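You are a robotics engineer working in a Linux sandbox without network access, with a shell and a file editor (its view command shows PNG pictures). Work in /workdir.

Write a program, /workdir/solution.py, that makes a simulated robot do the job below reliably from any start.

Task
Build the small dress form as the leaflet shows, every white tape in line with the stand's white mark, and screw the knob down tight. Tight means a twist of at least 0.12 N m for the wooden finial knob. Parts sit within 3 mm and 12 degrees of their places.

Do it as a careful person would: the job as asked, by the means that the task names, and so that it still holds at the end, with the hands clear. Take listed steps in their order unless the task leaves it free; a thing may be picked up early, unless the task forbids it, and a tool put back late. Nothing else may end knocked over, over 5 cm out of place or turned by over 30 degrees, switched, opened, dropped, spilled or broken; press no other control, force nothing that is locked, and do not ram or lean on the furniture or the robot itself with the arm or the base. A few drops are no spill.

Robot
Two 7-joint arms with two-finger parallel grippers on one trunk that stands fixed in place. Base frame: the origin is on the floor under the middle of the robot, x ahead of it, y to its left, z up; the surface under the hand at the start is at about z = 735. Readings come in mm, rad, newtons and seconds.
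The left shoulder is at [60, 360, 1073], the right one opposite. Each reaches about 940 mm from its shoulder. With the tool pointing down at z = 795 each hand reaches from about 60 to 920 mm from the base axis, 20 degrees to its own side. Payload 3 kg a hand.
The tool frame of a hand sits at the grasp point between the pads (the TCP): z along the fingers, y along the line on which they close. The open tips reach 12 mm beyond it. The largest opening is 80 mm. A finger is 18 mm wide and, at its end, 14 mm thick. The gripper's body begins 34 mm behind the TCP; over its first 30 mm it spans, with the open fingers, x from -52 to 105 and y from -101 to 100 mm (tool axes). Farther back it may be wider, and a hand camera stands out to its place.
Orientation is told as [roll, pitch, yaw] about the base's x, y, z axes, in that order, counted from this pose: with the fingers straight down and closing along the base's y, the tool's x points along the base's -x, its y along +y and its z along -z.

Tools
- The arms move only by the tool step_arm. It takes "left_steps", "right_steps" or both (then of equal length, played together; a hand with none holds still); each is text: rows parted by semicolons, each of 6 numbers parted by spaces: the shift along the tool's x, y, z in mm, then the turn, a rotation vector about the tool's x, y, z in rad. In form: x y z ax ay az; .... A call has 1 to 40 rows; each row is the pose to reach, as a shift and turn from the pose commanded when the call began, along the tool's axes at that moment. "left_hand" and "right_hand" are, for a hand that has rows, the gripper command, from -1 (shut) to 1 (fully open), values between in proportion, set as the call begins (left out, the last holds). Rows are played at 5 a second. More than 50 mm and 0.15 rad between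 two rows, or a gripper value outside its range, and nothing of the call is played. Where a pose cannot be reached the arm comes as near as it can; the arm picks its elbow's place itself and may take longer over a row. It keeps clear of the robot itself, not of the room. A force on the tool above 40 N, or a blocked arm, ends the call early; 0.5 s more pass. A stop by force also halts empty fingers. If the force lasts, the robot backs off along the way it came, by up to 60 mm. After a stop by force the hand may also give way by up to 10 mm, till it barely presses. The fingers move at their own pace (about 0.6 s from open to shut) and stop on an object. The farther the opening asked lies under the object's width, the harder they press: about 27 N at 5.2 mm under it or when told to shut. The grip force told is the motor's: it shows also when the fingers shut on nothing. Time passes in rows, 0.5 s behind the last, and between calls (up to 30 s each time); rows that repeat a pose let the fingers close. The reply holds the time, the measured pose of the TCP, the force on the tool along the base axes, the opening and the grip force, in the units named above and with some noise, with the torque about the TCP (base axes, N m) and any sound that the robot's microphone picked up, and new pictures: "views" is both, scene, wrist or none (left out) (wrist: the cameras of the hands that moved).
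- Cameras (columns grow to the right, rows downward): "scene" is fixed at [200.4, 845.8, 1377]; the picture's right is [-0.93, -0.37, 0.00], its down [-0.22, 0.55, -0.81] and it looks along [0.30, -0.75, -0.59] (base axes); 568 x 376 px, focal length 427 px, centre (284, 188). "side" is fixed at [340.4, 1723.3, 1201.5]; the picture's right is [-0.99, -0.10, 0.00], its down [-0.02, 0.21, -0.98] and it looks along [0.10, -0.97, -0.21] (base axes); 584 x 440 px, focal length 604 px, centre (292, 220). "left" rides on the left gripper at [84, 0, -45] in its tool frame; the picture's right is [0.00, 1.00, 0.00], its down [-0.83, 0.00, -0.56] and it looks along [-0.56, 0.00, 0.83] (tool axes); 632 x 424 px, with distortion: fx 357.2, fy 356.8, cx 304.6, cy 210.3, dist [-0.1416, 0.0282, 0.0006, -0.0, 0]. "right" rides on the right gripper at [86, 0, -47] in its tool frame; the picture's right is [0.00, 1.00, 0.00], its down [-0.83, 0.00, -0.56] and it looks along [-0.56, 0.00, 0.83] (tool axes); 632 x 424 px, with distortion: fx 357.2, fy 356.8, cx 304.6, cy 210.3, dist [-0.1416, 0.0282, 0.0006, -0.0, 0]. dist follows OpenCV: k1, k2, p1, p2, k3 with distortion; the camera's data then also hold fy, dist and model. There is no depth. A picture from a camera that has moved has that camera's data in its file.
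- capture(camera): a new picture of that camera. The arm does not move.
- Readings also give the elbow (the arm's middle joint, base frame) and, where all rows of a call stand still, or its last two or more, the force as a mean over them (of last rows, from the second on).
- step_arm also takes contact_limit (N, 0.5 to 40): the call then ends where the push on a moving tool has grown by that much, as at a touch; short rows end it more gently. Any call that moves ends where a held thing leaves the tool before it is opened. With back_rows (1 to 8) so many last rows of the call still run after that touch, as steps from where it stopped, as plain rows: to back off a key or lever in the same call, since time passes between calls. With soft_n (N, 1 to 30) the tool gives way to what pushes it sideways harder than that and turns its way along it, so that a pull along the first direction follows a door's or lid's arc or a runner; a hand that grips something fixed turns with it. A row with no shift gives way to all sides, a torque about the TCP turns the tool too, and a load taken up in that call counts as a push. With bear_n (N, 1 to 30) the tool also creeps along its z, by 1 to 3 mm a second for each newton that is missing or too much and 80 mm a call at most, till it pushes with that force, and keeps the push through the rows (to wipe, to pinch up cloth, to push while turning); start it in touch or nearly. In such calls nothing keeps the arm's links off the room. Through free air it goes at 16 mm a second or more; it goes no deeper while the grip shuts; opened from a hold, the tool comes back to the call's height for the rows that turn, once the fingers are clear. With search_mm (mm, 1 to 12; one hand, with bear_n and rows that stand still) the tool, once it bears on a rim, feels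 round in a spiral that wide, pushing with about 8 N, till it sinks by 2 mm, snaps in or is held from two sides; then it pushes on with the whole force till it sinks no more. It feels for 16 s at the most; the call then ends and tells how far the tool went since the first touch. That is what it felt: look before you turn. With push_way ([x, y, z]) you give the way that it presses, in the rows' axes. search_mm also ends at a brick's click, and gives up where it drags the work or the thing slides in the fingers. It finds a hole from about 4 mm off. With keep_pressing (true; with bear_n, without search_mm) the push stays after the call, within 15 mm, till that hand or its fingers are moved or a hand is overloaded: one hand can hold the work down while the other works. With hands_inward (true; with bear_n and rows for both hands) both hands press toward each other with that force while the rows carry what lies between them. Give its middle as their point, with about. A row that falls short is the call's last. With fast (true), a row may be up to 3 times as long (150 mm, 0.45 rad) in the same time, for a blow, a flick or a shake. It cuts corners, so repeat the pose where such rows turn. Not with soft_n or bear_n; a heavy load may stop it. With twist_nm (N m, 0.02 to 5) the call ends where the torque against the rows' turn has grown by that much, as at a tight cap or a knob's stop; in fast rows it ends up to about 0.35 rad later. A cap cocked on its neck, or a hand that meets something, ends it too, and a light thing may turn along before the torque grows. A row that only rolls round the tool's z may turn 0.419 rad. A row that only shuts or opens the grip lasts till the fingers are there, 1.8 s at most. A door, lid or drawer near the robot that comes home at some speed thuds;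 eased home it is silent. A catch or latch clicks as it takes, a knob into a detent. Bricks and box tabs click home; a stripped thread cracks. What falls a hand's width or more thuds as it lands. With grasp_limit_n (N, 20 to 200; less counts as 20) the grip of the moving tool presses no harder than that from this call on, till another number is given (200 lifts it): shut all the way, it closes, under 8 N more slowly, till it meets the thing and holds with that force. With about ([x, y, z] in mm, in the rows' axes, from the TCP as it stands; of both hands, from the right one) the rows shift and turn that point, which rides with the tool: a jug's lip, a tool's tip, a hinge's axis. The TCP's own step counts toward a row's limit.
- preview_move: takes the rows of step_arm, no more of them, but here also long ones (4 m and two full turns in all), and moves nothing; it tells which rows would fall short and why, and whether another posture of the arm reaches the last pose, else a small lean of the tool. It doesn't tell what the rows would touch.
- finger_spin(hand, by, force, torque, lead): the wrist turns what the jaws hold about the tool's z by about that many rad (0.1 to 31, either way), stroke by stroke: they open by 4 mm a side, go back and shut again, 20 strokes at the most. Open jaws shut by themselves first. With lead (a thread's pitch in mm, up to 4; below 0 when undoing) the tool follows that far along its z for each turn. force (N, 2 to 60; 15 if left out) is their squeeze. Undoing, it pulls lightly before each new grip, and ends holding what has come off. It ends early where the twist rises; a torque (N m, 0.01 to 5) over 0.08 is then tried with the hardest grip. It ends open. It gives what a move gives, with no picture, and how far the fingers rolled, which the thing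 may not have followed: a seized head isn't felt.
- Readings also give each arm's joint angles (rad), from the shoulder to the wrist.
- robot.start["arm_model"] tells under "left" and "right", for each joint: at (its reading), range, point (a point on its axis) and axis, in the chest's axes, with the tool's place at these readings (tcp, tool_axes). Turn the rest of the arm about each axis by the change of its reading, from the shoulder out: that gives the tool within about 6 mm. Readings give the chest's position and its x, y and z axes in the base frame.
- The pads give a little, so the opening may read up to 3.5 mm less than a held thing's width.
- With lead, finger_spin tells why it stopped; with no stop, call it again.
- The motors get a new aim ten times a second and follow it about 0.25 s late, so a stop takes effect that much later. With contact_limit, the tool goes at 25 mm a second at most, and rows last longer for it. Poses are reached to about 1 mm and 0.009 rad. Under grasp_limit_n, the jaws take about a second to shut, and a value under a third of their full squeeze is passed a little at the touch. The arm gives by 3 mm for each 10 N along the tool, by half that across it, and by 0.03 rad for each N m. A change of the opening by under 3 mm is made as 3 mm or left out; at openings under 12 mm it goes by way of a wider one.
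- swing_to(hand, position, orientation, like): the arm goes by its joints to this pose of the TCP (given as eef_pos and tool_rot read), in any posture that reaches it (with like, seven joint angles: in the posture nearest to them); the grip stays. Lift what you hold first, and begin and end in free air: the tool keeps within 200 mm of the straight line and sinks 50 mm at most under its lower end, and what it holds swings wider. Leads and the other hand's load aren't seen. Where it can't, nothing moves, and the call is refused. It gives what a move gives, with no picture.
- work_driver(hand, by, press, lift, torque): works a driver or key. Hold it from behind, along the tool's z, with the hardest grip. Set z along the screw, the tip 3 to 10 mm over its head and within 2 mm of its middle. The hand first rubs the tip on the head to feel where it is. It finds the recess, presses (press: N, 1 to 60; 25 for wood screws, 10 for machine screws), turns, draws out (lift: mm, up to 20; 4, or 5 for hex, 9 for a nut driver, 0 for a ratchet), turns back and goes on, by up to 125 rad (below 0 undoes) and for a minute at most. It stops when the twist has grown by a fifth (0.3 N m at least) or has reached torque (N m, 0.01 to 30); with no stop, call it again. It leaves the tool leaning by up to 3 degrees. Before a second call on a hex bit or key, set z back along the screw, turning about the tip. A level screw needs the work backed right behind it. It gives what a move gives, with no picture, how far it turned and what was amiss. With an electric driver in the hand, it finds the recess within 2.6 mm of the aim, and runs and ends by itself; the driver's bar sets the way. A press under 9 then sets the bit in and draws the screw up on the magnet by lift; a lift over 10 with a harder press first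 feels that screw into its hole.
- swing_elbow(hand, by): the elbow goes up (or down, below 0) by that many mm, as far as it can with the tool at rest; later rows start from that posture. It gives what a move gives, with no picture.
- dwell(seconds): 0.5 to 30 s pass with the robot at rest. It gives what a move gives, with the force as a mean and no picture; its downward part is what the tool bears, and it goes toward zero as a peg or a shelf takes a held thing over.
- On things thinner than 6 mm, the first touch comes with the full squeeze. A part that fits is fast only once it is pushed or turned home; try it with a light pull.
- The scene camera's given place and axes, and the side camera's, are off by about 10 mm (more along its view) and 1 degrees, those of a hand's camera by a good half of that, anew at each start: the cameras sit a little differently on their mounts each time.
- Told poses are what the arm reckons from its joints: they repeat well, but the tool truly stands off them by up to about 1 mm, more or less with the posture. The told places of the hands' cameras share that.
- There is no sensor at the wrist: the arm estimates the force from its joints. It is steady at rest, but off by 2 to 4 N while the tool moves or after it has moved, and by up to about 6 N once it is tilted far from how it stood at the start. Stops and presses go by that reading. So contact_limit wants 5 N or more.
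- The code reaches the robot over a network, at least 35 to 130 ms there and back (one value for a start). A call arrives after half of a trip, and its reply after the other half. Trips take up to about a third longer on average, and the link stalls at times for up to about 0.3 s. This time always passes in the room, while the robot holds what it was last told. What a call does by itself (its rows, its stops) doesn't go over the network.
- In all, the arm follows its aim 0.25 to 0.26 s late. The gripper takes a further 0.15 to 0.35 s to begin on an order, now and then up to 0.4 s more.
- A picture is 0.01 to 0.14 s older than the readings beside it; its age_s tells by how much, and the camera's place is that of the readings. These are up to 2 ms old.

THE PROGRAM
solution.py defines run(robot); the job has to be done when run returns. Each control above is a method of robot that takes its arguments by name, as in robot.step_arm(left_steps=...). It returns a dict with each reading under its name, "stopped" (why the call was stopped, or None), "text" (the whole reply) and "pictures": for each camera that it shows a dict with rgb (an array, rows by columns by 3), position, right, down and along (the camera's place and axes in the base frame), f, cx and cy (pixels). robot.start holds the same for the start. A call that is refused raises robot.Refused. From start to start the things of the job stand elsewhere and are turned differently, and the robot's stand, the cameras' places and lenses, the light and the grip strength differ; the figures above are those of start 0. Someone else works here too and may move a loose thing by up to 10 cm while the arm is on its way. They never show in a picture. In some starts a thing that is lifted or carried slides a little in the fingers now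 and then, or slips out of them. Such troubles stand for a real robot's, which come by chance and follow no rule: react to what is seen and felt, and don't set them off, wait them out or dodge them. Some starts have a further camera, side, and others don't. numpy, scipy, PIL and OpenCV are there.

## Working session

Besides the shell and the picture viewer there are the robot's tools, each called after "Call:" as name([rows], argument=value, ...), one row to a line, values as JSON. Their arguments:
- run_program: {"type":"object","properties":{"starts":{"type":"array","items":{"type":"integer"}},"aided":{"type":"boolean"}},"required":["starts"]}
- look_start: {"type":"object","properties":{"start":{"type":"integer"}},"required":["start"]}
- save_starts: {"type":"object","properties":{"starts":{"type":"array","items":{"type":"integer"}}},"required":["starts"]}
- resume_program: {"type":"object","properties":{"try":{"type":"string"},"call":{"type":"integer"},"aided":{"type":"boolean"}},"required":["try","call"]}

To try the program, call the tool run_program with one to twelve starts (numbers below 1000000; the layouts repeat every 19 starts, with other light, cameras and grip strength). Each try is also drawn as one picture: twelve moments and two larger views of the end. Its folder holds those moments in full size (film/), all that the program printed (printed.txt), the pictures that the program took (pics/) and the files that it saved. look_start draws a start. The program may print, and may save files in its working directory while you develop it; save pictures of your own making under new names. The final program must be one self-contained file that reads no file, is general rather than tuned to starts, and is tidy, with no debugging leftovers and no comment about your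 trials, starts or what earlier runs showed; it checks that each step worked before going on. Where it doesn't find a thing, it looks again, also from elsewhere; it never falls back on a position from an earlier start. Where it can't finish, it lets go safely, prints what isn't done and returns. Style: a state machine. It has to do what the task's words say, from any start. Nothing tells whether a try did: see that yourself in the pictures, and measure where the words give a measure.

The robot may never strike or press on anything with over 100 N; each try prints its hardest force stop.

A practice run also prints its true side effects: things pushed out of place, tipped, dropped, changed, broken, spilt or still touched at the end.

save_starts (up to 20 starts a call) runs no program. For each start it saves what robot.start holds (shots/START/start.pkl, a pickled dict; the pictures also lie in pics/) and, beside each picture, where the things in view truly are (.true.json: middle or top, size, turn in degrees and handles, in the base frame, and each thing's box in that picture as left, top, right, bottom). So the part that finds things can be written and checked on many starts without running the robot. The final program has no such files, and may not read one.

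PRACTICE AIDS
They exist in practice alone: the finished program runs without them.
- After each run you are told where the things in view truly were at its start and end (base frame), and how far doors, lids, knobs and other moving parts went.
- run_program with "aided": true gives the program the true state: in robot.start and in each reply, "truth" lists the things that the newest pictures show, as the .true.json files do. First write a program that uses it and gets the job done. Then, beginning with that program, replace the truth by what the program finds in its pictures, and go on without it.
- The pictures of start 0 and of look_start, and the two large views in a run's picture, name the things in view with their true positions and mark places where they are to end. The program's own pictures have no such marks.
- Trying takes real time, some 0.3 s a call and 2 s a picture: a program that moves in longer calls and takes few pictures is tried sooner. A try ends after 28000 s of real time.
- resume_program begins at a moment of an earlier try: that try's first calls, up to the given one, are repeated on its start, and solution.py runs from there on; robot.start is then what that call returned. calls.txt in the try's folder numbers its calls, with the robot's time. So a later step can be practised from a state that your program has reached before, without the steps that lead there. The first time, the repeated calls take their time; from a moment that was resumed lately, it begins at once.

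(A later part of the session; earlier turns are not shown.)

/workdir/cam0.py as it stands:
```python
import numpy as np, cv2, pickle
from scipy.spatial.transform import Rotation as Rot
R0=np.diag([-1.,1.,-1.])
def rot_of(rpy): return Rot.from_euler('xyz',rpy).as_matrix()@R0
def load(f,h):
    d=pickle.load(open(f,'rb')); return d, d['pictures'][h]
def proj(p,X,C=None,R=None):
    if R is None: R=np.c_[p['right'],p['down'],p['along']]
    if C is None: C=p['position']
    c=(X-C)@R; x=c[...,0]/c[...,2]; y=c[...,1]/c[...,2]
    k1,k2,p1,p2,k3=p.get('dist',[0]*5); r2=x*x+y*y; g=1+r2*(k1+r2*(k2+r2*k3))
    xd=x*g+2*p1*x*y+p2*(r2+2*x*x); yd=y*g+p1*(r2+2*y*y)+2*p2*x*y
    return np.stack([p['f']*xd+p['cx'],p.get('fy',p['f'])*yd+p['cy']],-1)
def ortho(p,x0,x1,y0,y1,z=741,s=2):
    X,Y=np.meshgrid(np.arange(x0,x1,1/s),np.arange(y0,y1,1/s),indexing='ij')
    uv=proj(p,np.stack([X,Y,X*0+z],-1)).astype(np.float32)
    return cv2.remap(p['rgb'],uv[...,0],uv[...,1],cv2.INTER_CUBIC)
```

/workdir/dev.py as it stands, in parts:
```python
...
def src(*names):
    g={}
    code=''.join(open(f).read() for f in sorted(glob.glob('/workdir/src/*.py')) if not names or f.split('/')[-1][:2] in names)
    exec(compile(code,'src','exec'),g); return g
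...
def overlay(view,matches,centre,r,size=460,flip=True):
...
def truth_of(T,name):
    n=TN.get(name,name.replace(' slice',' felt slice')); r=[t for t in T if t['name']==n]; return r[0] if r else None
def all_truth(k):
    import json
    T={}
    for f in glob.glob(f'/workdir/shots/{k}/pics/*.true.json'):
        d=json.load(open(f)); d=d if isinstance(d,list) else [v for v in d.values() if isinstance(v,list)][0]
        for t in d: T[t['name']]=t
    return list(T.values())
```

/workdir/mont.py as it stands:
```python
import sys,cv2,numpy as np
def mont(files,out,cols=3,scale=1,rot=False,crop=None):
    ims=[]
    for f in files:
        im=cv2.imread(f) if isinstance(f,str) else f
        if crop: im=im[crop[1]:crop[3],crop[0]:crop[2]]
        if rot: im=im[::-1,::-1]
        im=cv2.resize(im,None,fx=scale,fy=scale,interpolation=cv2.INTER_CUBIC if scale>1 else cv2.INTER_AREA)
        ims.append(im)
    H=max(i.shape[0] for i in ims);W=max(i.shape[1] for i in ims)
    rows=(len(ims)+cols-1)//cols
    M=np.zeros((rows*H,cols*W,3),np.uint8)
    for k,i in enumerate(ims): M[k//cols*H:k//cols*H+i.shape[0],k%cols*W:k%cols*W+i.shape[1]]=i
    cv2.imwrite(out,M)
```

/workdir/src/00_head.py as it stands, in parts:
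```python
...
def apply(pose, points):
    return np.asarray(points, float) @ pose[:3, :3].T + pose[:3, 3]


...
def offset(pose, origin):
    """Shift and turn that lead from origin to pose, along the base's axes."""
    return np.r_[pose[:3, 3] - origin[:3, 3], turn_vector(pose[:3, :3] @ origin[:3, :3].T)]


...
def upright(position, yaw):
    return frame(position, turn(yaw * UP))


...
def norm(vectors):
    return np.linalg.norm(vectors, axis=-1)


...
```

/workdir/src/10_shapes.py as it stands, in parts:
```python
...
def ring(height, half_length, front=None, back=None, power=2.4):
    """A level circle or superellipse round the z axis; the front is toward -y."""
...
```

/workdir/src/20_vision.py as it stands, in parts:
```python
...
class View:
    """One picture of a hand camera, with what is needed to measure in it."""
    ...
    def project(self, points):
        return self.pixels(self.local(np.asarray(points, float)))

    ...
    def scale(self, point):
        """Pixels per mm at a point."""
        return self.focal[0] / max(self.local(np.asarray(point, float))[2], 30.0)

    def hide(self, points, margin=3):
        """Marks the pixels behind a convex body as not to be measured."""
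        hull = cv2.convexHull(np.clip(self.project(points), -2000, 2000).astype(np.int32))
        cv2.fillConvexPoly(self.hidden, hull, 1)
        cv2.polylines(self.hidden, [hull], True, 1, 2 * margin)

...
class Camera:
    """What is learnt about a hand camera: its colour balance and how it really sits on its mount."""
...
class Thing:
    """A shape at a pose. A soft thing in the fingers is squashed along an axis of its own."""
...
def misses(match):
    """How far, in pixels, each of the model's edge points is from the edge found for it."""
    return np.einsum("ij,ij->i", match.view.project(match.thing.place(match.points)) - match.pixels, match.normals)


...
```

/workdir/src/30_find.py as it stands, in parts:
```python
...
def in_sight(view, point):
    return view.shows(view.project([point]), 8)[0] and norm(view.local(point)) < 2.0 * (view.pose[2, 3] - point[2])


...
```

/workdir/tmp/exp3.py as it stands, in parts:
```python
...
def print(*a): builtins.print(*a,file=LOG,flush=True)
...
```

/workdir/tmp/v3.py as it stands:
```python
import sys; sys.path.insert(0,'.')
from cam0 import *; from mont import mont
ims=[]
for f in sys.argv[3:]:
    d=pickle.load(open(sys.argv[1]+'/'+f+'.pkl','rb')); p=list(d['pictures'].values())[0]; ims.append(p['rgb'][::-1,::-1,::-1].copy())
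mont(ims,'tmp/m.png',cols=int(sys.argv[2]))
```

```bash
cd /workdir; python - <<'E'
from dev import *
for k in range(19):
    T=all_truth(k)
    print(k,' '.join(f"{t['name'].split()[-1 if 'slice' not in t['name'] else 0][:4]}({t['centre'][0]:.0f},{t['centre'][1]:.0f},{t['yaw']:.0f}{',T%d'%t['tilt'] if t.get('tilt') else ''})" for t in sorted(T,key=lambda t:t['name'])))
E
```

```text
0 blue(514,455,132) cap(487,162,-101) neck(504,118,-4) leaf(870,186,-105) boar(482,45,-89) gree(566,321,99) stan(506,8,112) oran(487,231,9) pink(626,-179,-137) purp(539,-356,49) red(361,323,-137) teal(352,-81,-143) colu(304,66,7) knob(449,-110,-5) yell(349,-325,66)
1 blue(455,312,173) cap(321,357,18) neck(343,-326,173) leaf(794,174,-103) boar(425,40,-90) gree(591,48,84) stan(329,39,179) oran(566,414,78) pink(574,-53,40) purp(454,12,105) red(326,461,-136) teal(471,-183,156) colu(369,211,-43) knob(269,-295,30) yell(395,-405,141,T11)
2 blue(537,318,-125) cap(414,23,-88) neck(291,-369,133,T28) leaf(828,154,-88) boar(475,-60,-90) gree(600,122,40) stan(520,-60,-90) oran(336,135,124) pink(633,-182,161) purp(479,-455,36) red(329,-21,9) teal(382,-229,56) colu(403,-127,164) knob(519,-150,89) yell(376,-447,71)
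3 blue(523,433,57) cap(292,54,-155) neck(447,-433,-68) leaf(748,162,-93) boar(423,1,-90) gree(563,282,27) stan(472,73,-166) oran(302,168,-57) pink(554,-121,22) purp(274,-266,6) red(304,360,157) teal(391,-212,4) colu(403,434,-24) knob(348,59,-143) yell(381,-133,2)
4 blue(535,394,75) cap(449,114,167) neck(291,-80,24,T25) leaf(830,95,-83) boar(475,-10,-90) gree(602,142,96) stan(474,-13,81) oran(441,197,-15) pink(627,-283,23) purp(498,-156,-95) red(307,209,-75) teal(350,-153,-6) colu(318,65,138) knob(427,-142,136) yell(428,-467,-60,T8)
5 blue(548,428,142) cap(276,387,-76) neck(274,88,83) leaf(756,168,-89) boar(425,22,-90) gree(547,318,123) stan(471,108,75) oran(390,284,6) pink(639,-372,110) purp(405,-205,114) red(268,267,-75) teal(273,-259,68) colu(298,151,15) knob(261,-66,-70) yell(448,-93,67)
6 blue(524,364,15) cap(574,-160,55) neck(362,-160,156) leaf(868,93,-83) boar(528,-58,-90) gree(633,99,137) stan(573,-58,-90) oran(460,108,36) pink(622,-423,-58) purp(476,-413,171) red(402,290,-39) teal(413,-45,172) colu(471,-125,36) knob(377,-372,8) yell(448,-506,-131,T9)
7 blue(594,223,-43) cap(404,138,106) neck(557,-469,111) boar(582,-101,-90) gree(643,80,76) stan(613,-28,-179) oran(461,268,46) pink(707,-220,-164) purp(621,-318,101) red(424,16,46) teal(463,-329,-120) colu(423,-112,146) knob(501,-75,39) yell(491,-199,12)
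8 blue(505,296,15) cap(445,-239,27) neck(579,-555,148) leaf(785,-12,-88) boar(436,-125,-90) gree(492,54,156) stan(464,-77,-25) oran(279,74,-46) pink(563,-419,72) purp(371,-358,-152) red(295,240,-33) teal(263,-210,96) colu(328,-163,102) knob(425,-182,32) yell(452,-499,-3)
9 blue(472,401,-74) cap(388,204,77) neck(299,56,-134) leaf(723,137,-90) boar(425,40,-90) gree(543,172,-125) stan(470,40,-90) oran(306,258,84) pink(595,-173,-33) purp(475,-188,64) red(303,406,-21) teal(337,-323,-33) colu(304,-15,-158) knob(283,109,127) yell(283,-224,-134)
10 blue(411,-200,-76) cap(447,-90,-49) neck(606,-750,-126) boar(573,-315,-90) gree(727,-172,-113) stan(578,-181,167) oran(622,92,171) pink(739,-547,-148) purp(536,-653,175) red(485,111,119) teal(488,-374,-9) colu(415,-301,51) knob(486,-32,-78) yell(424,-736,157)
11 blue(554,390,5) cap(504,290,-120) neck(287,-134,-104,T15) leaf(844,204,-82) boar(480,-33,-91) gree(561,207,-60) stan(503,-22,114) oran(430,151,-166) pink(656,-85,147) purp(443,-285,-88) red(407,306,172) teal(370,57,110) colu(316,175,-61) knob(515,-188,-52) yell(330,-368,5)
12 blue(458,470,93) cap(340,212,167) neck(487,-303,166) leaf(853,202,-74) boar(477,52,-90) gree(624,14,-49) stan(484,86,-178) oran(421,360,-11) pink(611,-243,-83) purp(511,-124,-65) red(327,112,-9) teal(373,-141,57) colu(468,-38,72) knob(458,204,-24) yell(347,-244,-147)
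13 blue(483,357,-148) cap(570,333,0) neck(500,-228,-105) leaf(793,136,-84) boar(475,-60,-90) gree(607,226,145) stan(504,-40,-141) oran(338,349,-122) pink(650,-336,65) purp(324,-349,-54) red(325,35,5) teal(383,-250,-173) colu(364,126,77) knob(399,193,-128) yell(410,-483,138)
14 blue(629,393,33) cap(440,213,6) neck(546,85,17) leaf(844,113,-88) boar(525,-10,-90) gree(667,44,-166) stan(572,-145,93) oran(499,-23,-116) pink(712,-168,127,T9) purp(426,-264,170) red(545,256,130) teal(419,-160,159) colu(360,32,-106) knob(391,209,140) yell(634,-395,127)
15 blue(510,401,-93) cap(508,129,83) neck(523,-452,-87) leaf(837,187,-85) boar(482,-22,-89) gree(644,-42,177) stan(469,-36,-75) oran(348,145,3) pink(593,-299,109) purp(494,-236,66) red(337,311,2) teal(397,-272,-84) colu(427,174,119) knob(318,-92,-1) yell(409,-449,-22)
16 blue(573,409,-35) cap(504,145,14) neck(467,-379,-72) boar(475,-10,-90) gree(529,71,-10) stan(524,-34,171) oran(416,177,-159) pink(633,-343,-28) purp(435,-245,-119) red(406,406,36) teal(343,-71,124) colu(327,-192,156) knob(308,-332,-155) yell(343,-454,43,T12)
17 blue(662,352,168) cap(347,-20,-58,T22) neck(416,-3,-91) boar(529,-31,-90) gree(682,169,-108) stan(401,207,-178) oran(533,77,14) pink(702,-372,18) purp(531,-347,-141) red(409,366,155) teal(372,-170,-123) colu(494,334,80) knob(381,-78,-88) yell(393,-314,-167)
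18 blue(505,332,-79) cap(550,28,-76) neck(581,-506,-23,T22) leaf(864,89,-83) boar(525,-60,-90) gree(657,277,-10) stan(570,-60,-90) oran(551,204,-59) pink(628,-375,-157) purp(436,-291,-173) red(370,261,51) teal(452,-72,146) colu(478,37,21) knob(369,-50,71) yell(476,-519,119,T7)
```

```bash
cd /workdir; python tmp/v3.py runs/006_start0 3 column_b purple_a purple_b green_b pink_b "felt neck_b" "neck cap_b" knob_b red_e; cp tmp/m.png tmp/a.png; python tmp/v3.py runs/005_start3 3 left_s0 left_s1 left_s2 left_r0 left_r1 left_r2
```

```text
(no output)
```

View /workdir/tmp/a.png

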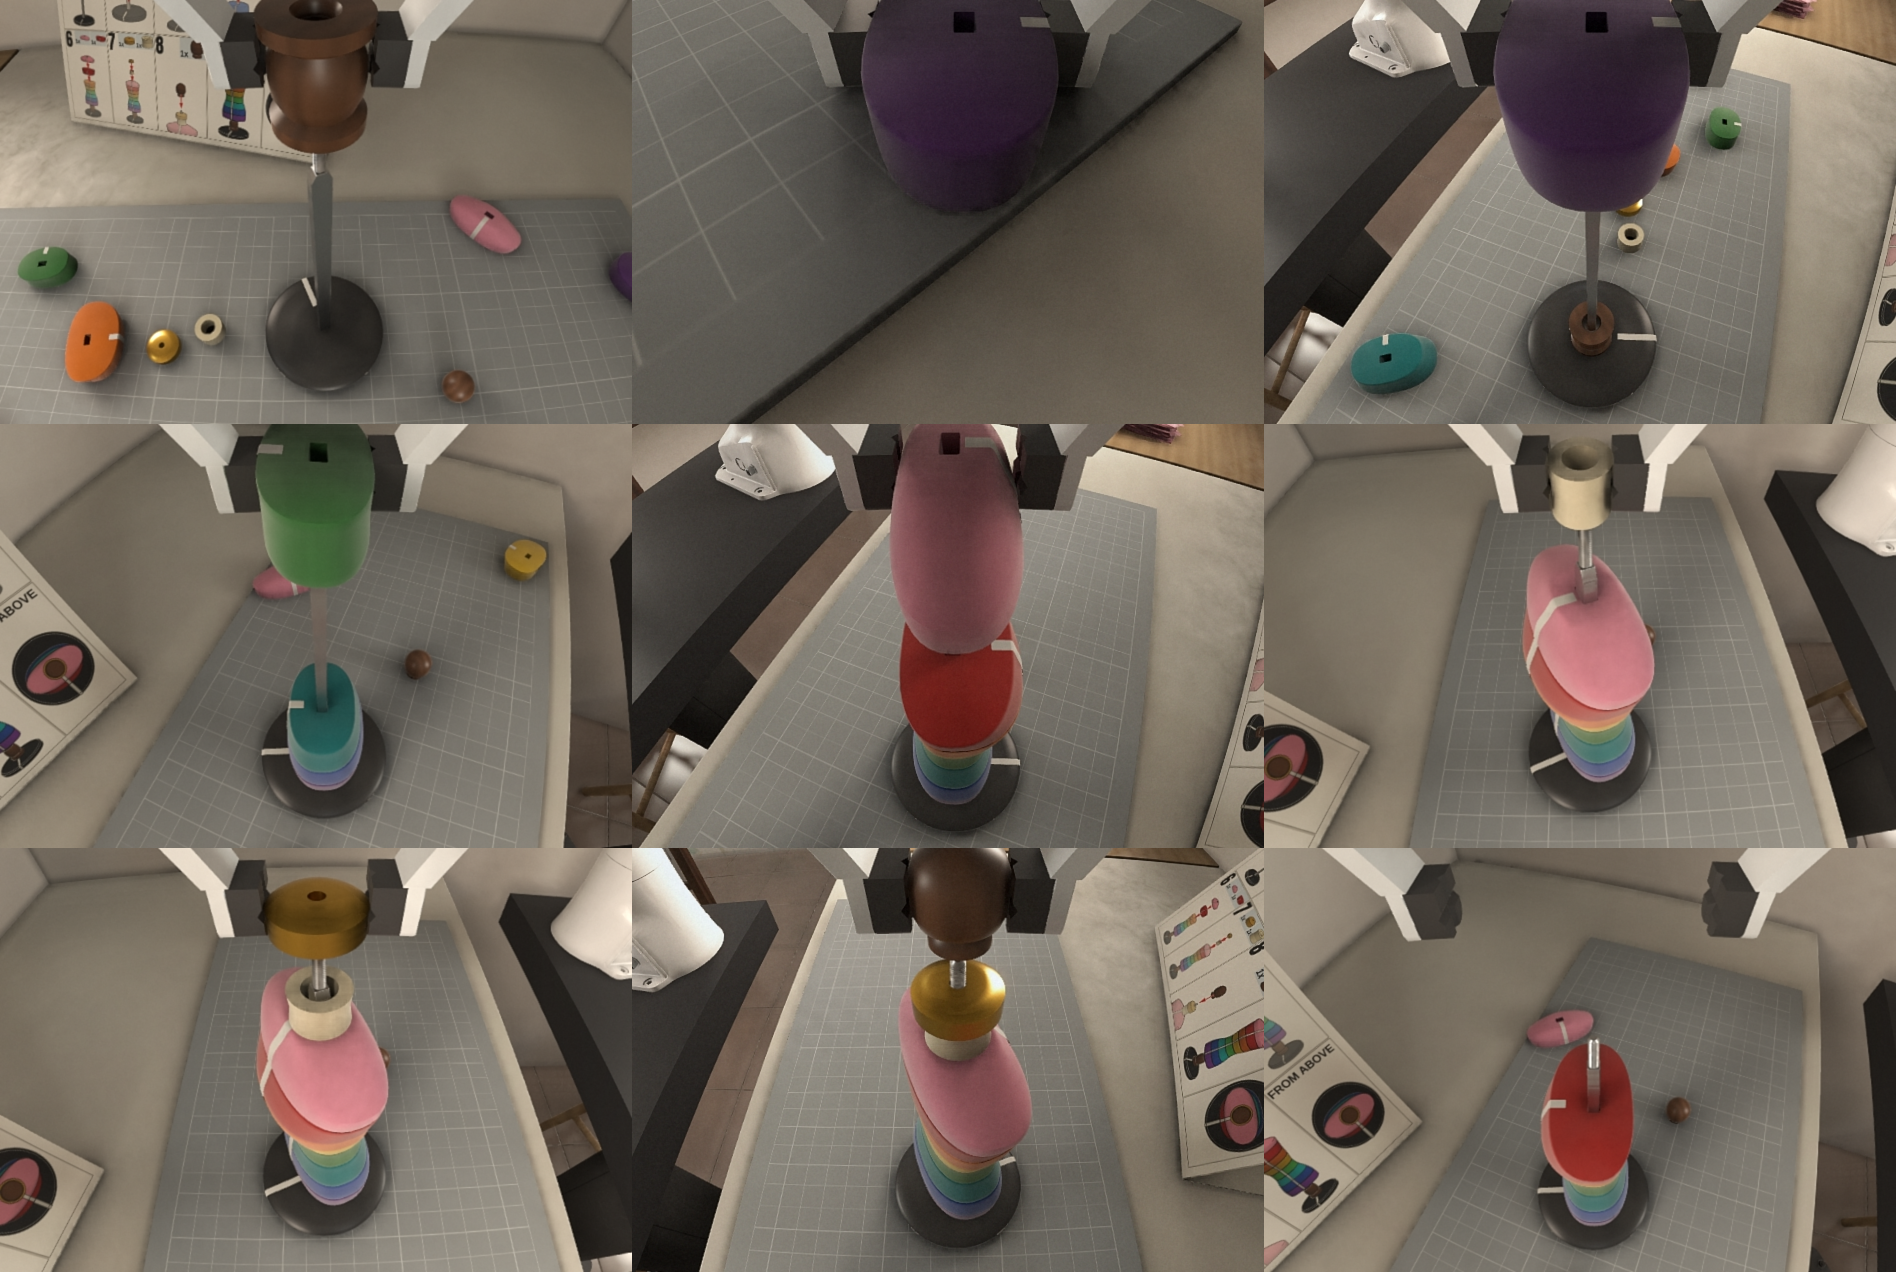

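View /workdir/tmp/m.png

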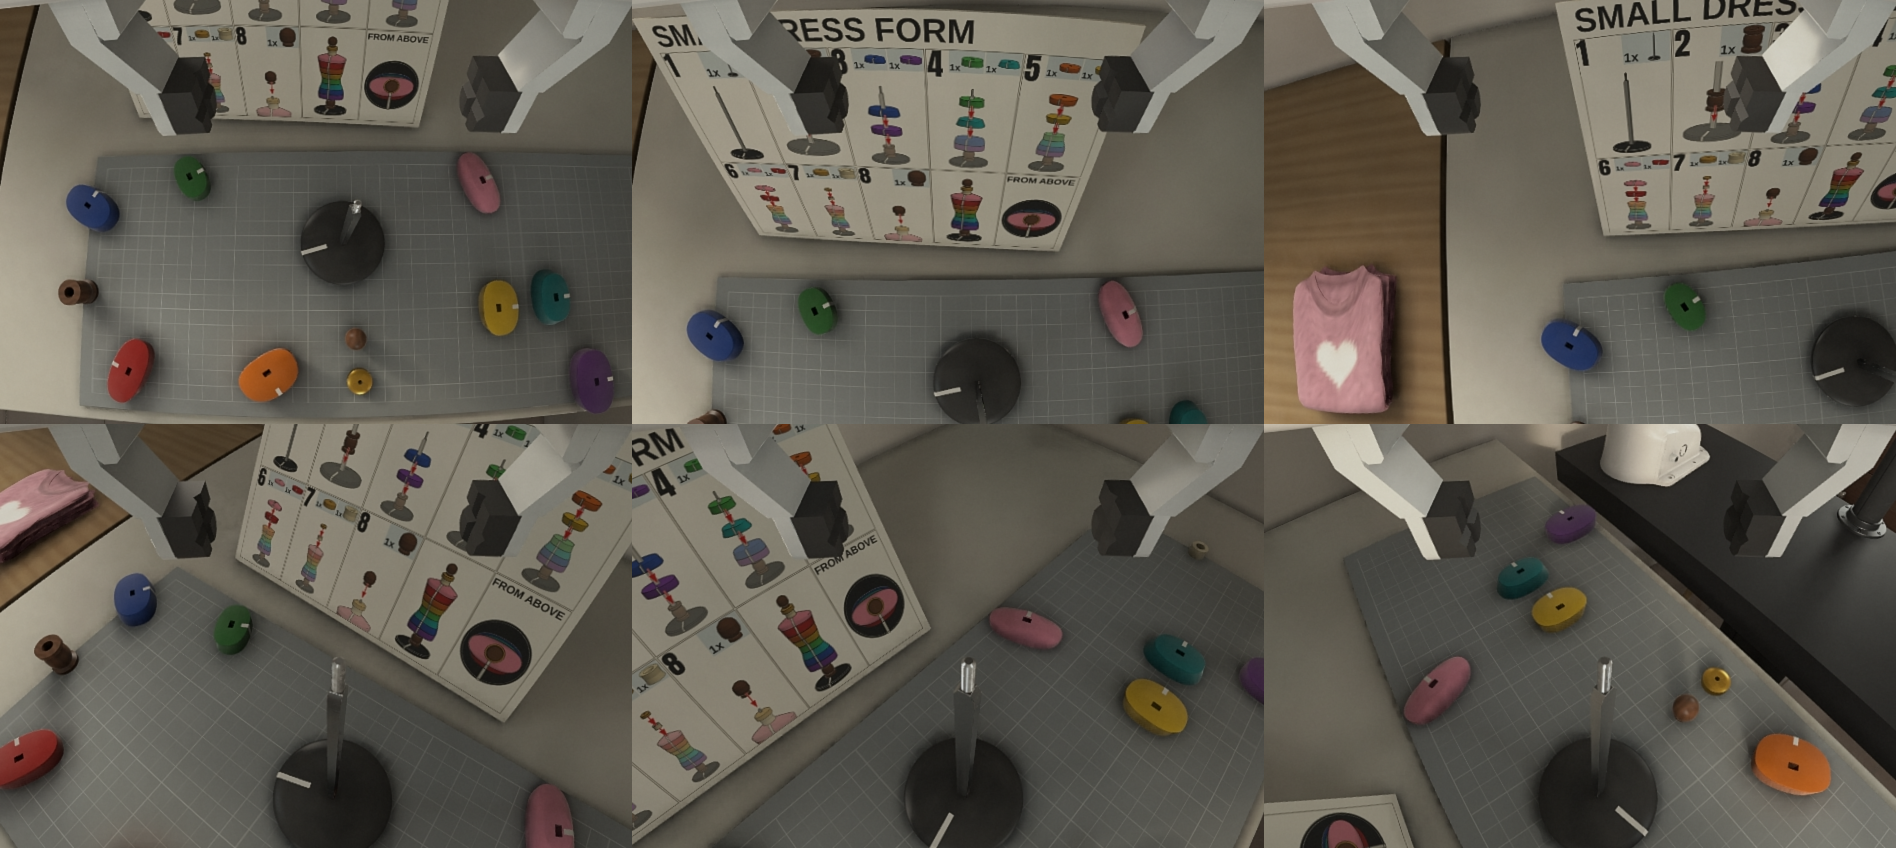

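```bash
cd /workdir; ls runs/004_start0 | tr '\n' ' '; cat tmp/fitshape.py | head -60; python - <<'E'
import cv2,numpy as np
from mont import mont
a=cv2.imread('start0/pics/000_side.png'); b=cv2.imread('shots/0/pics/000_side.png') if __import__('os').path.exists('shots/0/pics/000_side.png') else a
import glob; print(glob.glob('shots/0/pics/*png'))
s=cv2.imread(glob.glob('shots/0/pics/*scene.png')[0]); d=cv2.imread(glob.glob('shots/0/pics/*side.png')[0])
mont([cv2.resize(s[0:300,60:460],None,fx=2.4,fy=2.4,interpolation=cv2.INTER_CUBIC),cv2.resize(d[40:280,120:440],None,fx=3,fy=3,interpolation=cv2.INTER_CUBIC)],'tmp/m.png',cols=2)
E
```

```text
blue_0.pkl blue_1.pkl blue_2.pkl blue_3.pkl calls.txt column_0.pkl column_1.pkl column_2.pkl column_3.pkl feltneck_0.pkl feltneck_1.pkl feltneck_2.pkl feltneck_3.pkl film film.png green_0.pkl green_1.pkl green_2.pkl green_3.pkl knob_0.pkl knob_1.pkl knob_2.pkl knob_3.pkl neckcap_0.pkl neckcap_1.pkl neckcap_2.pkl neckcap_3.pkl orange_0.pkl orange_1.pkl orange_2.pkl orange_3.pkl pics pink_0.pkl pink_1.pkl pink_2.pkl pink_3.pkl printed.txt purple_0.pkl purple_1.pkl purple_2.pkl purple_3.pkl red_0.pkl red_1.pkl red_2.pkl red_3.pkl solution.py teal_0.pkl teal_1.pkl teal_2.pkl teal_3.pkl yellow_0.pkl yellow_1.pkl yellow_2.pkl yellow_3.pkl import sys; sys.path.insert(0,'.')
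from dev import *
globals().update(src('00','10','20'))
from scipy.optimize import least_squares
G=pickle.load(open('tmp/gridposes.pkl','rb'))
cams={h:Camera() for h in('left','right')}
for h in cams: cams[h].balance_on([View(pickle.load(open(f'runs/005_start0/{h}_s{i}.pkl','rb'))['pictures'][h],cams[h]) for i in range(4)])
COL=dict(purple=(280,25,.1,1),blue=(226,22,.1,1),teal=(181,25,.1,1),green=(116,30,.1,1),yellow=(44,10,.35,1),orange=(24,9,.35,1),red=(2,10,.25,1),pink=(348,16,.15,.62))
INIT=dict(purple=[(0,41,24,27,2.4),(10,42.5,25,29,2.4),(20,42.5,25.5,28.5,2.4)],blue=[(0,42.5,25.5,28.5,2.4),(10,41,24.5,27.5,2.4),(20,38,23,25.5,2.4)],
teal=[(0,38,23,25.5,2.4),(10,35,21.5,23,2.4),(20,31.5,20.5,20.5,2.4)],green=[(0,31.5,20.5,20.5,2.4),(10,30.5,20.5,19.5,2.4),(20,30.3,21,19.5,2.4)],
yellow=[(0,30.3,21,19.5,2.4),(10,33,24,20,2.4),(20,35.5,27.5,20.7,2.4)],orange=[(0,35.5,27.5,20.7,2.4),(10,37,31,21.5,2.4),(20,39,31.3,21.7,2.4)],
red=[(0,39,31.3,21.7,2.4),(10,41,28,21.5,2.4),(20,43.5,24.5,21.3,2.4)],pink=[(0,43.5,24.5,21.3,2.4),(6,45,22.5,20.5,2.3),(11,43,20.5,19,2.2),(16,33,17.5,16.5,2.1),(22,14,13.5,13,2)])
ims=[]
for n in sys.argv[1:]:
    views=[]
    for i in range(4):
        f=f'runs/004_start0/{n}_{i}.pkl'; d=pickle.load(open(f,'rb')); h=list(d['pictures'])[0]; v=View(d['pictures'][h],cams[h]); v.told=frame(*G[f][:2]); views.append(v)
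    t=[t for t in d['truth'] if n in t['name'].replace(' ','')][0]
    r0=np.array(INIT[n],float); r=r0.copy()
    mk=lambda r: Shape(n,COL[n],r,taped=True,flat_top=n!='pink')
    th=Thing(mk(r),upright([*t['centre'][:2],741],np.radians(t['yaw'])),FLAT); th.pose=shifted(th.pose,-th.pose[:3,:3]@(th.shape.middle*[1,1,0]))
    for it in range(5):
        ms=fit([(th,v) for v in views],3 if it==0 else 1.2)
        base=th.shape.skin.copy(); P=base.reshape(-1,3)
        # barycentric: tie each matched point to its nearest skin points
        ties=[]
        for m in ms:
            D=norm(m.points[:,None]-P[None]); idx=np.argsort(D,1)[:,:1][:,0]; 
            zs=r[:,0]; W=np.array([np.interp(m.points[:,2],zs,np.eye(len(zs))[k]) for k in range(len(zs))]).T
            ties.append((idx%48,W,(m.kinds!=DARK)))
        def res(x):
            rr=r.copy(); rr[:,1:]=x[:-3].reshape(len(r),4); dS=mk(rr).skin-base; T=nudged(th.pose,np.array([x[-3],x[-2],0,0,0,x[-1]])); out=[]
            for m,(k,W,on) in zip(ms,ties):
                X=m.points+np.einsum('nr,rnd->nd',W,dS[:,k])*on[:,None]
                out.append(np.sqrt(m.weights)*((m.view.project(apply(T,X))-m.pixels)*m.normals).sum(1))
            return np.r_[np.concatenate(out),((rr-r0)[:,1:]/[2,2,2,.08]).ravel()*.5]
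        x=least_squares(res,np.r_[r[:,1:].ravel(),0,0,0],loss='cauchy',f_scale=.6).x
        r[:,1:]=x[:-3].reshape(len(r),4); th.shape=mk(r)
    ms=fit([(th,v) for v in views],1)
    print(n,r.round(2).tolist(),'size',th.shape.size.round(1),t['size'],'mid',(th.middle-t['centre']).round(1),'yaw',round(np.degrees(yaw_of(th.pose))-t['yaw'],1),'sup',round(th.support,2),'rms',np.median(np.abs(np.concatenate([misses(m) for m in ms]))).round(2))
    for v in (views[0],views[1],views[3]): ims.append(overlay(v,ms,v.project(th.middle),v.scale(th.middle)*55,400))
mont(ims,'tmp/m.png',cols=5)
['shots/0/pics/000_scene.png', 'shots/0/pics/000_left.png', 'shots/0/pics/000_right.png', 'shots/0/pics/000_side.png']
```

View /workdir/tmp/m.png

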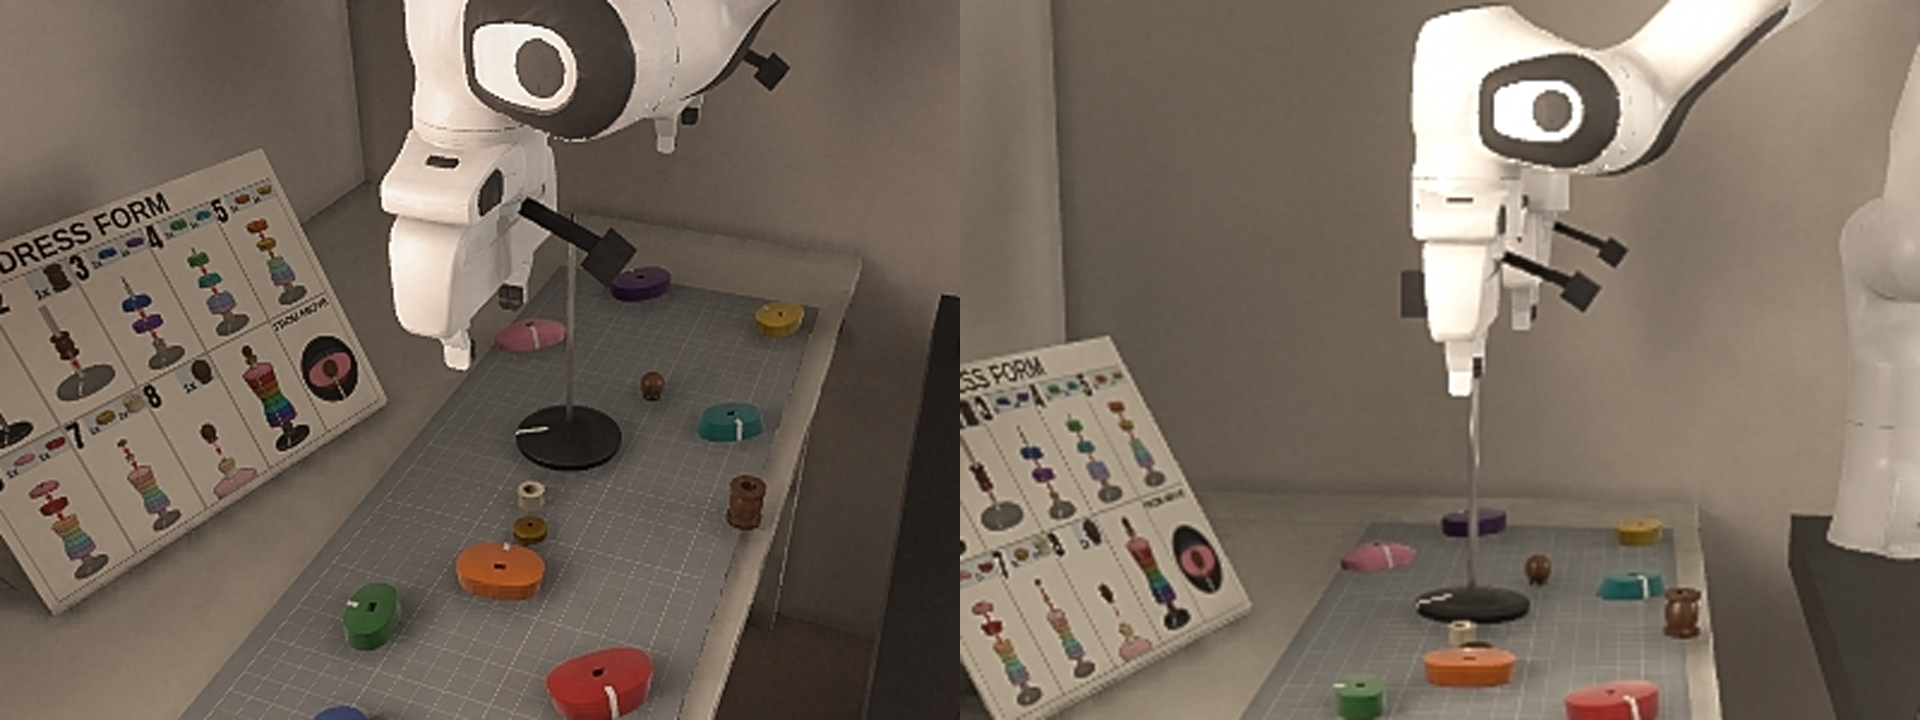

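```bash
cd /workdir; cat > tmp/z1.py <<'E'
import sys; sys.path.insert(0,'.')
from dev import *
globals().update(src('00','10','20','30'))
cal=pickle.load(open('tmp/cal.pkl','rb')); print(cal.keys())
ims=[]
for k,h,n in [(7,'left','r0'),(7,'left','r1'),(7,'left','r2'),(8,'right','r1'),(9,'right','r0')]:
    cam=Camera(); cam.correction,cam.balance=cal[k][h]
    d=pickle.load(open(f'runs/005_start{k}/{h}_{n}.pkl','rb')); v=View(d['pictures'][h],cam); t=truth_of(all_truth(k),'stand'); print(t)
    ims.append(overlay(v,[],v.project([*t['centre'][:2],975]),50,380))
    ims.append(overlay(v,[],v.project([*t['centre'][:2],750]),75,380))
mont(ims[0::2]+ims[1::2],'tmp/m.png',cols=5)
E
python tmp/z1.py
```

```text
dict_keys([7, 8, 9, 0, 1, 2, 3, 4, 5, 6])
{'name': 'iron dress form stand', 'centre': [613.0, -28.0, 869.0], 'size': [112.0, 112.0, 256.0], 'yaw': -179.0, 'tilt': 0, 'foot_top_z': [741.0, 997.0], 'box': [-34, 90, 144, 277]}
{'name': 'iron dress form stand', 'centre': [613.0, -28.0, 869.0], 'size': [112.0, 112.0, 256.0], 'yaw': -179.0, 'tilt': 0, 'foot_top_z': [741.0, 997.0], 'box': [-34, 90, 144, 277]}
{'name': 'iron dress form stand', 'centre': [613.0, -28.0, 869.0], 'size': [112.0, 112.0, 256.0], 'yaw': -179.0, 'tilt': 0, 'foot_top_z': [741.0, 997.0], 'box': [-34, 90, 144, 277]}
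{'name': 'iron dress form stand', 'centre': [464.0, -77.0, 869.0], 'size': [112.0, 112.0, 256.0], 'yaw': -25.0, 'tilt': 0, 'foot_top_z': [741.0, 997.0], 'box': [-35, 8, 205, 212]}
{'name': 'iron dress form stand', 'centre': [470.0, 40.0, 869.0], 'size': [112.0, 112.0, 256.0], 'yaw': -90.0, 'tilt': 0, 'foot_top_z': [741.0, 997.0], 'box': [-35, 26, 164, 196]}
```

View /workdir/tmp/m.png

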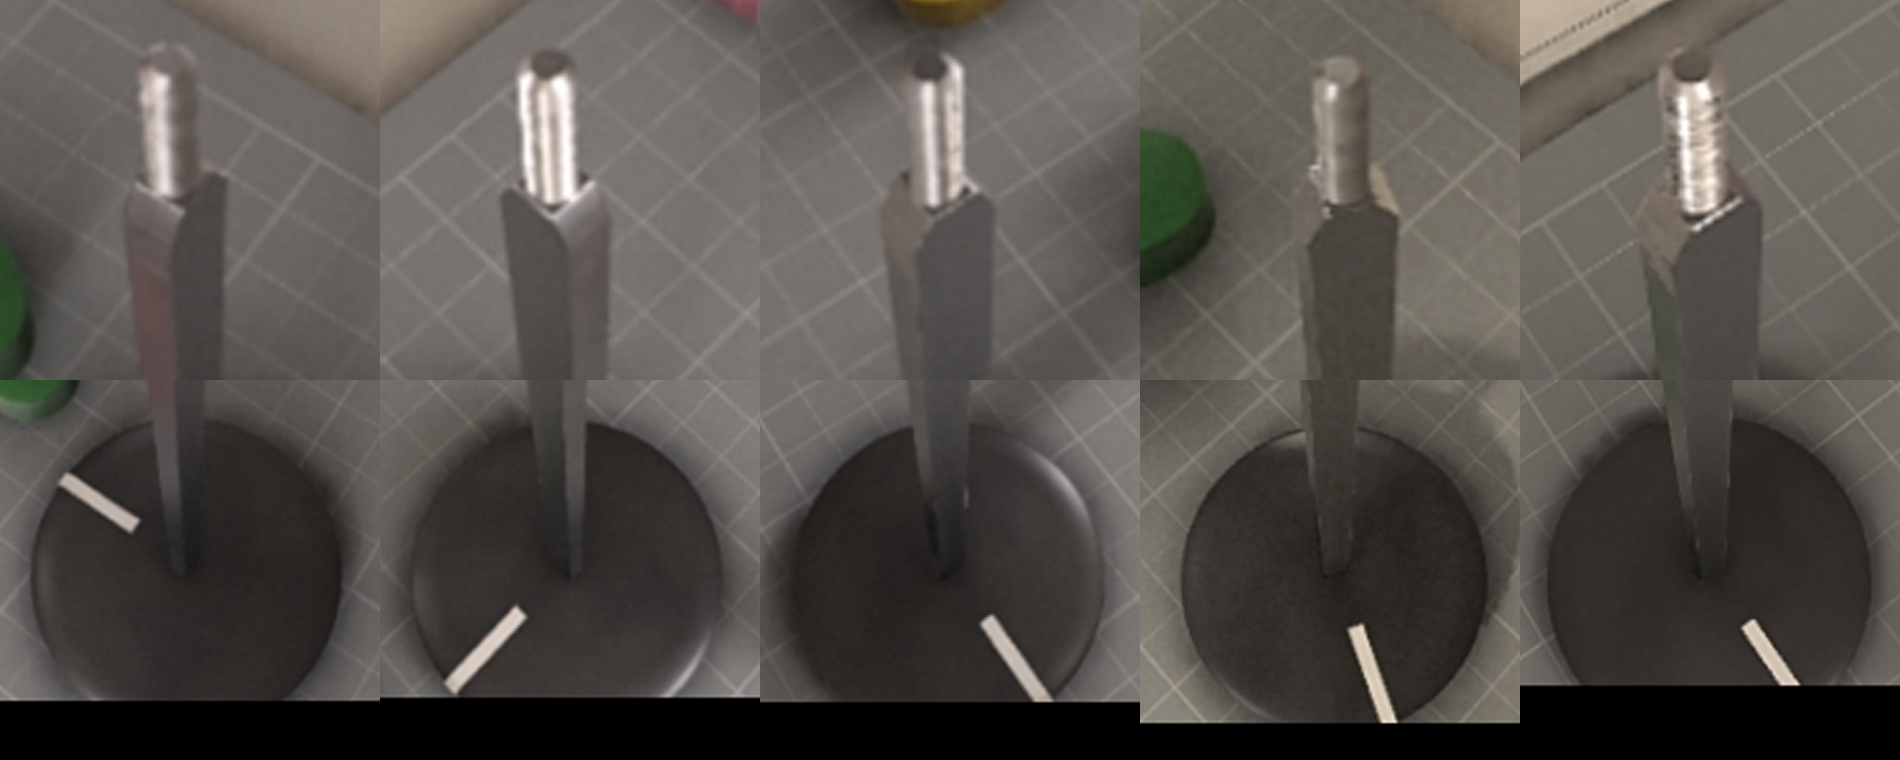

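```bash
cd /workdir; cat > tmp/fitstand.py <<'E'
import sys; sys.path.insert(0,'.')
from dev import *
globals().update(G:=src('00','10','20','30'))
cal=pickle.load(open('tmp/cal.pkl','rb'))
class St(Shape):
    def __init__(s,prof,mark):
        super().__init__('stand',None,prof,flat_top=False); s.mark=mark; s.tape=np.array([0,-40.,13])
    def edges(s,eye,project):
        p,w,_=super().edges(eye,project)[0]
        r0,z0,r1,z1,hw=s.mark; a=np.array([0,-r0,z0]); b=np.array([0,-r1,z1]); t=np.linspace(.1,.9,10)[:,None]; mid=a+(b-a)*t; d=(a-b)/norm(a-b)
        P=np.r_[mid+[hw,0,0],mid-[hw,0,0],[a+[x,0,0] for x in(-1,0,1)],[b+[x,0,0] for x in(-1,0,1)]]; W=np.r_[np.tile(d,(10,1)),np.tile(-d,(10,1)),np.tile([-1.,0,0],(3,1)),np.tile([1.,0,0],(3,1))]
        return [(p,w,DARK),(P,W,LIGHT)]
data=[]
for k in (0,1,2,3,4,5,6,7,8):
    vs=[]
    for h in('left','right'):
        cam=Camera(); cam.correction,cam.balance=cal[k][h]
        for n in('s0','s1','s2','s3','r0','r1','r2'):
            v=View(pickle.load(open(f'runs/005_start{k}/{h}_{n}.pkl','rb'))['pictures'][h],cam); v.hidden[325:]=1; vs.append(v)
    t=truth_of(all_truth(k),'stand'); p=upright([*t['centre'][:2],741],np.radians(t['yaw'])); vs=[v for v in vs if in_sight(v,p[:3,3])]
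    for v in vs: v.hide(apply(p,np.r_[ring(18,5),ring(256,5)]),2)
    data.append((p,vs))
def ev(prof,mark):
    sh=St(prof,mark); r={DARK:[],LIGHT:[]}; e=[]; ends=[[],[]]
    for p,vs in data:
        th=Thing(sh,p,FLAT); fit([(th,v) for v in vs],2); e.append(offset(th.pose,p)[[0,1,5]]*[1,1,57.3])
        for m in th.matches:
            x=misses(m)/m.view.scale(th.middle)
            for kk in r: r[kk].append(x[(m.kinds==kk)&(m.weights>.3)])
            for j,rr in enumerate((mark[0],mark[2])): ends[j]+=list(x[(m.kinds==LIGHT)&(np.abs(m.points[:,1]+rr)<.01)&(m.weights>.3)])
    d,l=[np.concatenate(r[kk]) for kk in r]
    print(prof,mark,'base med %.2f mad %.3f'%(np.median(d),np.median(abs(d-np.median(d)))),'mark med %.2f mad %.3f'%(np.median(l),np.median(abs(l-np.median(l)))),'ends',[ (np.median(a).round(2),np.std(a).round(2)) for a in ends],'err',np.mean(e,0).round(2),np.std(e,0).round(2))
M=(22,16,55,10,2.5)
for prof in ([(0,56),(8,56),(12,52),(18,17)],[(0,56),(5,56),(12,50),(18,17)],[(0,56),(11,56),(18,17)],[(0,54),(2,56),(8,56),(12,52),(18,17)],[(0,56),(2,56),(10,50),(18,17)],[(0,53),(4,56),(6,56),(10,53),(18,17)]): ev(prof,M)
for M in [(22,18,55,10,2.5),(22,14,55,10,2.5),(22,16,55,13,2.5),(22,16,55,7,2.5),(22,18,55,14,2.5)]: ev([(0,56),(8,56),(12,52),(18,17)],M)
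E
python tmp/fitstand.py
```

```text
[(0, 56), (8, 56), (12, 52), (18, 17)] (22, 16, 55, 10, 2.5) base med -0.44 mad 0.525 mark med -0.36 mad 0.424 ends [(np.float64(-0.22), np.float64(0.66)), (np.float64(-1.32), np.float64(0.54))] err [ 0.28 -0.08 -0.02] [0.71 1.06 0.33]
[(0, 56), (5, 56), (12, 50), (18, 17)] (22, 16, 55, 10, 2.5) base med -0.89 mad 0.944 mark med -0.36 mad 0.452 ends [(np.float64(-0.22), np.float64(0.82)), (np.float64(-1.28), np.float64(0.86))] err [ 0.53 -0.12  0.19] [0.82 0.85 0.8 ]
[(0, 56), (11, 56), (18, 17)] (22, 16, 55, 10, 2.5) base med 0.04 mad 0.537 mark med -0.36 mad 0.456 ends [(np.float64(-0.19), np.float64(0.72)), (np.float64(-1.37), np.float64(0.46))] err [ 0.15 -0.11 -0.22] [0.69 1.07 0.34]
[(0, 54), (2, 56), (8, 56), (12, 52), (18, 17)] (22, 16, 55, 10, 2.5) base med -0.47 mad 0.476 mark med -0.36 mad 0.426 ends [(np.float64(-0.21), np.float64(0.66)), (np.float64(-1.31), np.float64(0.52))] err [ 0.23 -0.08 -0.12] [0.65 1.03 0.35]
[(0, 56), (2, 56), (10, 50), (18, 17)] (22, 16, 55, 10, 2.5) base med -1.31 mad 1.308 mark med -0.37 mad 0.466 ends [(np.float64(-0.47), np.float64(0.85)), (np.float64(-1.19), np.float64(0.88))] err [ 0.54 -0.04  0.25] [0.88 0.79 1.31]
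[(0, 53), (4, 56), (6, 56), (10, 53), (18, 17)] (22, 16, 55, 10, 2.5) base med -0.80 mad 0.731 mark med -0.39 mad 0.442 ends [(np.float64(-0.36), np.float64(0.81)), (np.float64(-1.23), np.float64(0.75))] err [ 0.26 -0.11 -0.32] [0.57 0.92 0.7 ]
[(0, 56), (8, 56), (12, 52), (18, 17)] (22, 18, 55, 10, 2.5) base med -0.45 mad 0.524 mark med -0.35 mad 0.311 ends [(np.float64(-0.24), np.float64(0.52)), (np.float64(-1.38), np.float64(0.53))] err [ 0.25 -0.12  0.  ] [0.71 1.03 0.34]
[(0, 56), (8, 56), (12, 52), (18, 17)] (22, 14, 55, 10, 2.5) base med -0.43 mad 0.531 mark med -0.40 mad 0.557 ends [(np.float64(-0.14), np.float64(1.0)), (np.float64(-1.28), np.float64(0.56))] err [ 0.32 -0.05 -0.01] [0.69 1.08 0.35]
[(0, 56), (8, 56), (12, 52), (18, 17)] (22, 16, 55, 13, 2.5) base med -0.45 mad 0.523 mark med -0.32 mad 0.267 ends [(np.float64(-0.18), np.float64(0.67)), (np.float64(-0.9), np.float64(0.97))] err [ 0.27 -0.09  0.04] [0.74 1.06 0.4 ]
[(0, 56), (8, 56), (12, 52), (18, 17)] (22, 16, 55, 7, 2.5) base med -0.44 mad 0.530 mark med -0.39 mad 0.589 ends [(np.float64(-0.19), np.float64(0.66)), (np.float64(-1.9), np.float64(0.82))] err [ 0.26 -0.09  0.03] [0.72 1.06 0.42]
[(0, 56), (8, 56), (12, 52), (18, 17)] (22, 18, 55, 14, 2.5) base med -0.46 mad 0.537 mark med -0.29 mad 0.300 ends [(np.float64(-0.19), np.float64(0.52)), (np.float64(-0.75), np.float64(1.14))] err [ 0.23 -0.14  0.1 ] [0.76 1.02 0.48]
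```

```bash
cd /workdir; sed -i '/^M=(22/,$d' tmp/fitstand.py; cat >> tmp/fitstand.py <<'E'
M=(21.8,18,56,11.5,2.8)
for prof in ([(0,54),(2,56),(10,56),(18,17)],[(1,56),(9,56),(14,52),(18,17)],[(0,56.3),(9.5,56.3),(18,17)],[(3,56.3),(10,56.3),(18,17)],[(2,56.3),(8,56.3),(13,53),(18,17)],[(0,56),(9,56),(12,54),(18,44)],[(1,56.2),(9,56.2),(12,54),(15,48),(18,30)]): ev(prof,M)
for M in [(21.8,18,56,10,2.8),(21.8,17,56,13,2.8),(21.8,19,56,11.5,2.8),(21.8,19,56.5,12,2.8)]: ev([(0,54),(2,56),(10,56),(18,17)],M)
E
python tmp/fitstand.py | sed 's/np.float64//g'
```

```text
[(0, 54), (2, 56), (10, 56), (18, 17)] (21.8, 18, 56, 11.5, 2.8) base med -0.13 mad 0.443 mark med -0.03 mad 0.224 ends [((-0.1), (0.52)), ((-0.19), (0.61))] err [ 0.14 -0.14 -0.14] [0.67 1.04 0.34]
[(1, 56), (9, 56), (14, 52), (18, 17)] (21.8, 18, 56, 11.5, 2.8) base med -0.28 mad 0.459 mark med -0.02 mad 0.225 ends [((-0.07), (0.52)), ((-0.19), (0.63))] err [ 0.17 -0.13 -0.06] [0.69 1.04 0.35]
[(0, 56.3), (9.5, 56.3), (18, 17)] (21.8, 18, 56, 11.5, 2.8) base med 0.04 mad 0.480 mark med -0.03 mad 0.229 ends [((-0.08), (0.53)), ((-0.2), (0.6))] err [ 0.19 -0.14 -0.1 ] [0.72 1.06 0.33]
[(3, 56.3), (10, 56.3), (18, 17)] (21.8, 18, 56, 11.5, 2.8) base med 0.07 mad 0.422 mark med -0.03 mad 0.229 ends [((-0.1), (0.53)), ((-0.21), (0.59))] err [ 0.14 -0.13 -0.18] [0.69 1.04 0.35]
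[(2, 56.3), (8, 56.3), (13, 53), (18, 17)] (21.8, 18, 56, 11.5, 2.8) base med -0.23 mad 0.479 mark med -0.02 mad 0.228 ends [((-0.1), (0.52)), ((-0.18), (0.63))] err [ 0.19 -0.12 -0.06] [0.7  1.05 0.36]
[(0, 56), (9, 56), (12, 54), (18, 44)] (21.8, 18, 56, 11.5, 2.8) base med -0.27 mad 0.486 mark med -0.03 mad 0.227 ends [((-0.07), (0.52)), ((-0.19), (0.63))] err [ 0.18 -0.14 -0.04] [0.7  1.04 0.35]
[(1, 56.2), (9, 56.2), (12, 54), (15, 48), (18, 30)] (21.8, 18, 56, 11.5, 2.8) base med -0.12 mad 0.462 mark med -0.03 mad 0.224 ends [((-0.07), (0.52)), ((-0.2), (0.62))] err [ 0.18 -0.13 -0.07] [0.71 1.06 0.34]
[(0, 54), (2, 56), (10, 56), (18, 17)] (21.8, 18, 56, 10, 2.8) base med -0.12 mad 0.448 mark med -0.07 mad 0.273 ends [((-0.12), (0.52)), ((-0.44), (0.46))] err [ 0.14 -0.13 -0.17] [0.66 1.04 0.36]
[(0, 54), (2, 56), (10, 56), (18, 17)] (21.8, 17, 56, 13, 2.8) base med -0.13 mad 0.443 mark med -0.00 mad 0.237 ends [((-0.02), (0.59)), ((0.06), (0.86))] err [ 0.15 -0.14 -0.11] [0.69 1.04 0.34]
[(0, 54), (2, 56), (10, 56), (18, 17)] (21.8, 19, 56, 11.5, 2.8) base med -0.13 mad 0.446 mark med -0.02 mad 0.248 ends [((-0.1), (0.52)), ((-0.2), (0.6))] err [ 0.13 -0.15 -0.13] [0.67 1.04 0.34]
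[(0, 54), (2, 56), (10, 56), (18, 17)] (21.8, 19, 56.5, 12, 2.8) base med -0.14 mad 0.447 mark med 0.01 mad 0.255 ends [((-0.06), (0.54)), ((0.3), (0.67))] err [ 0.14 -0.16 -0.11] [0.7  1.03 0.34]
```

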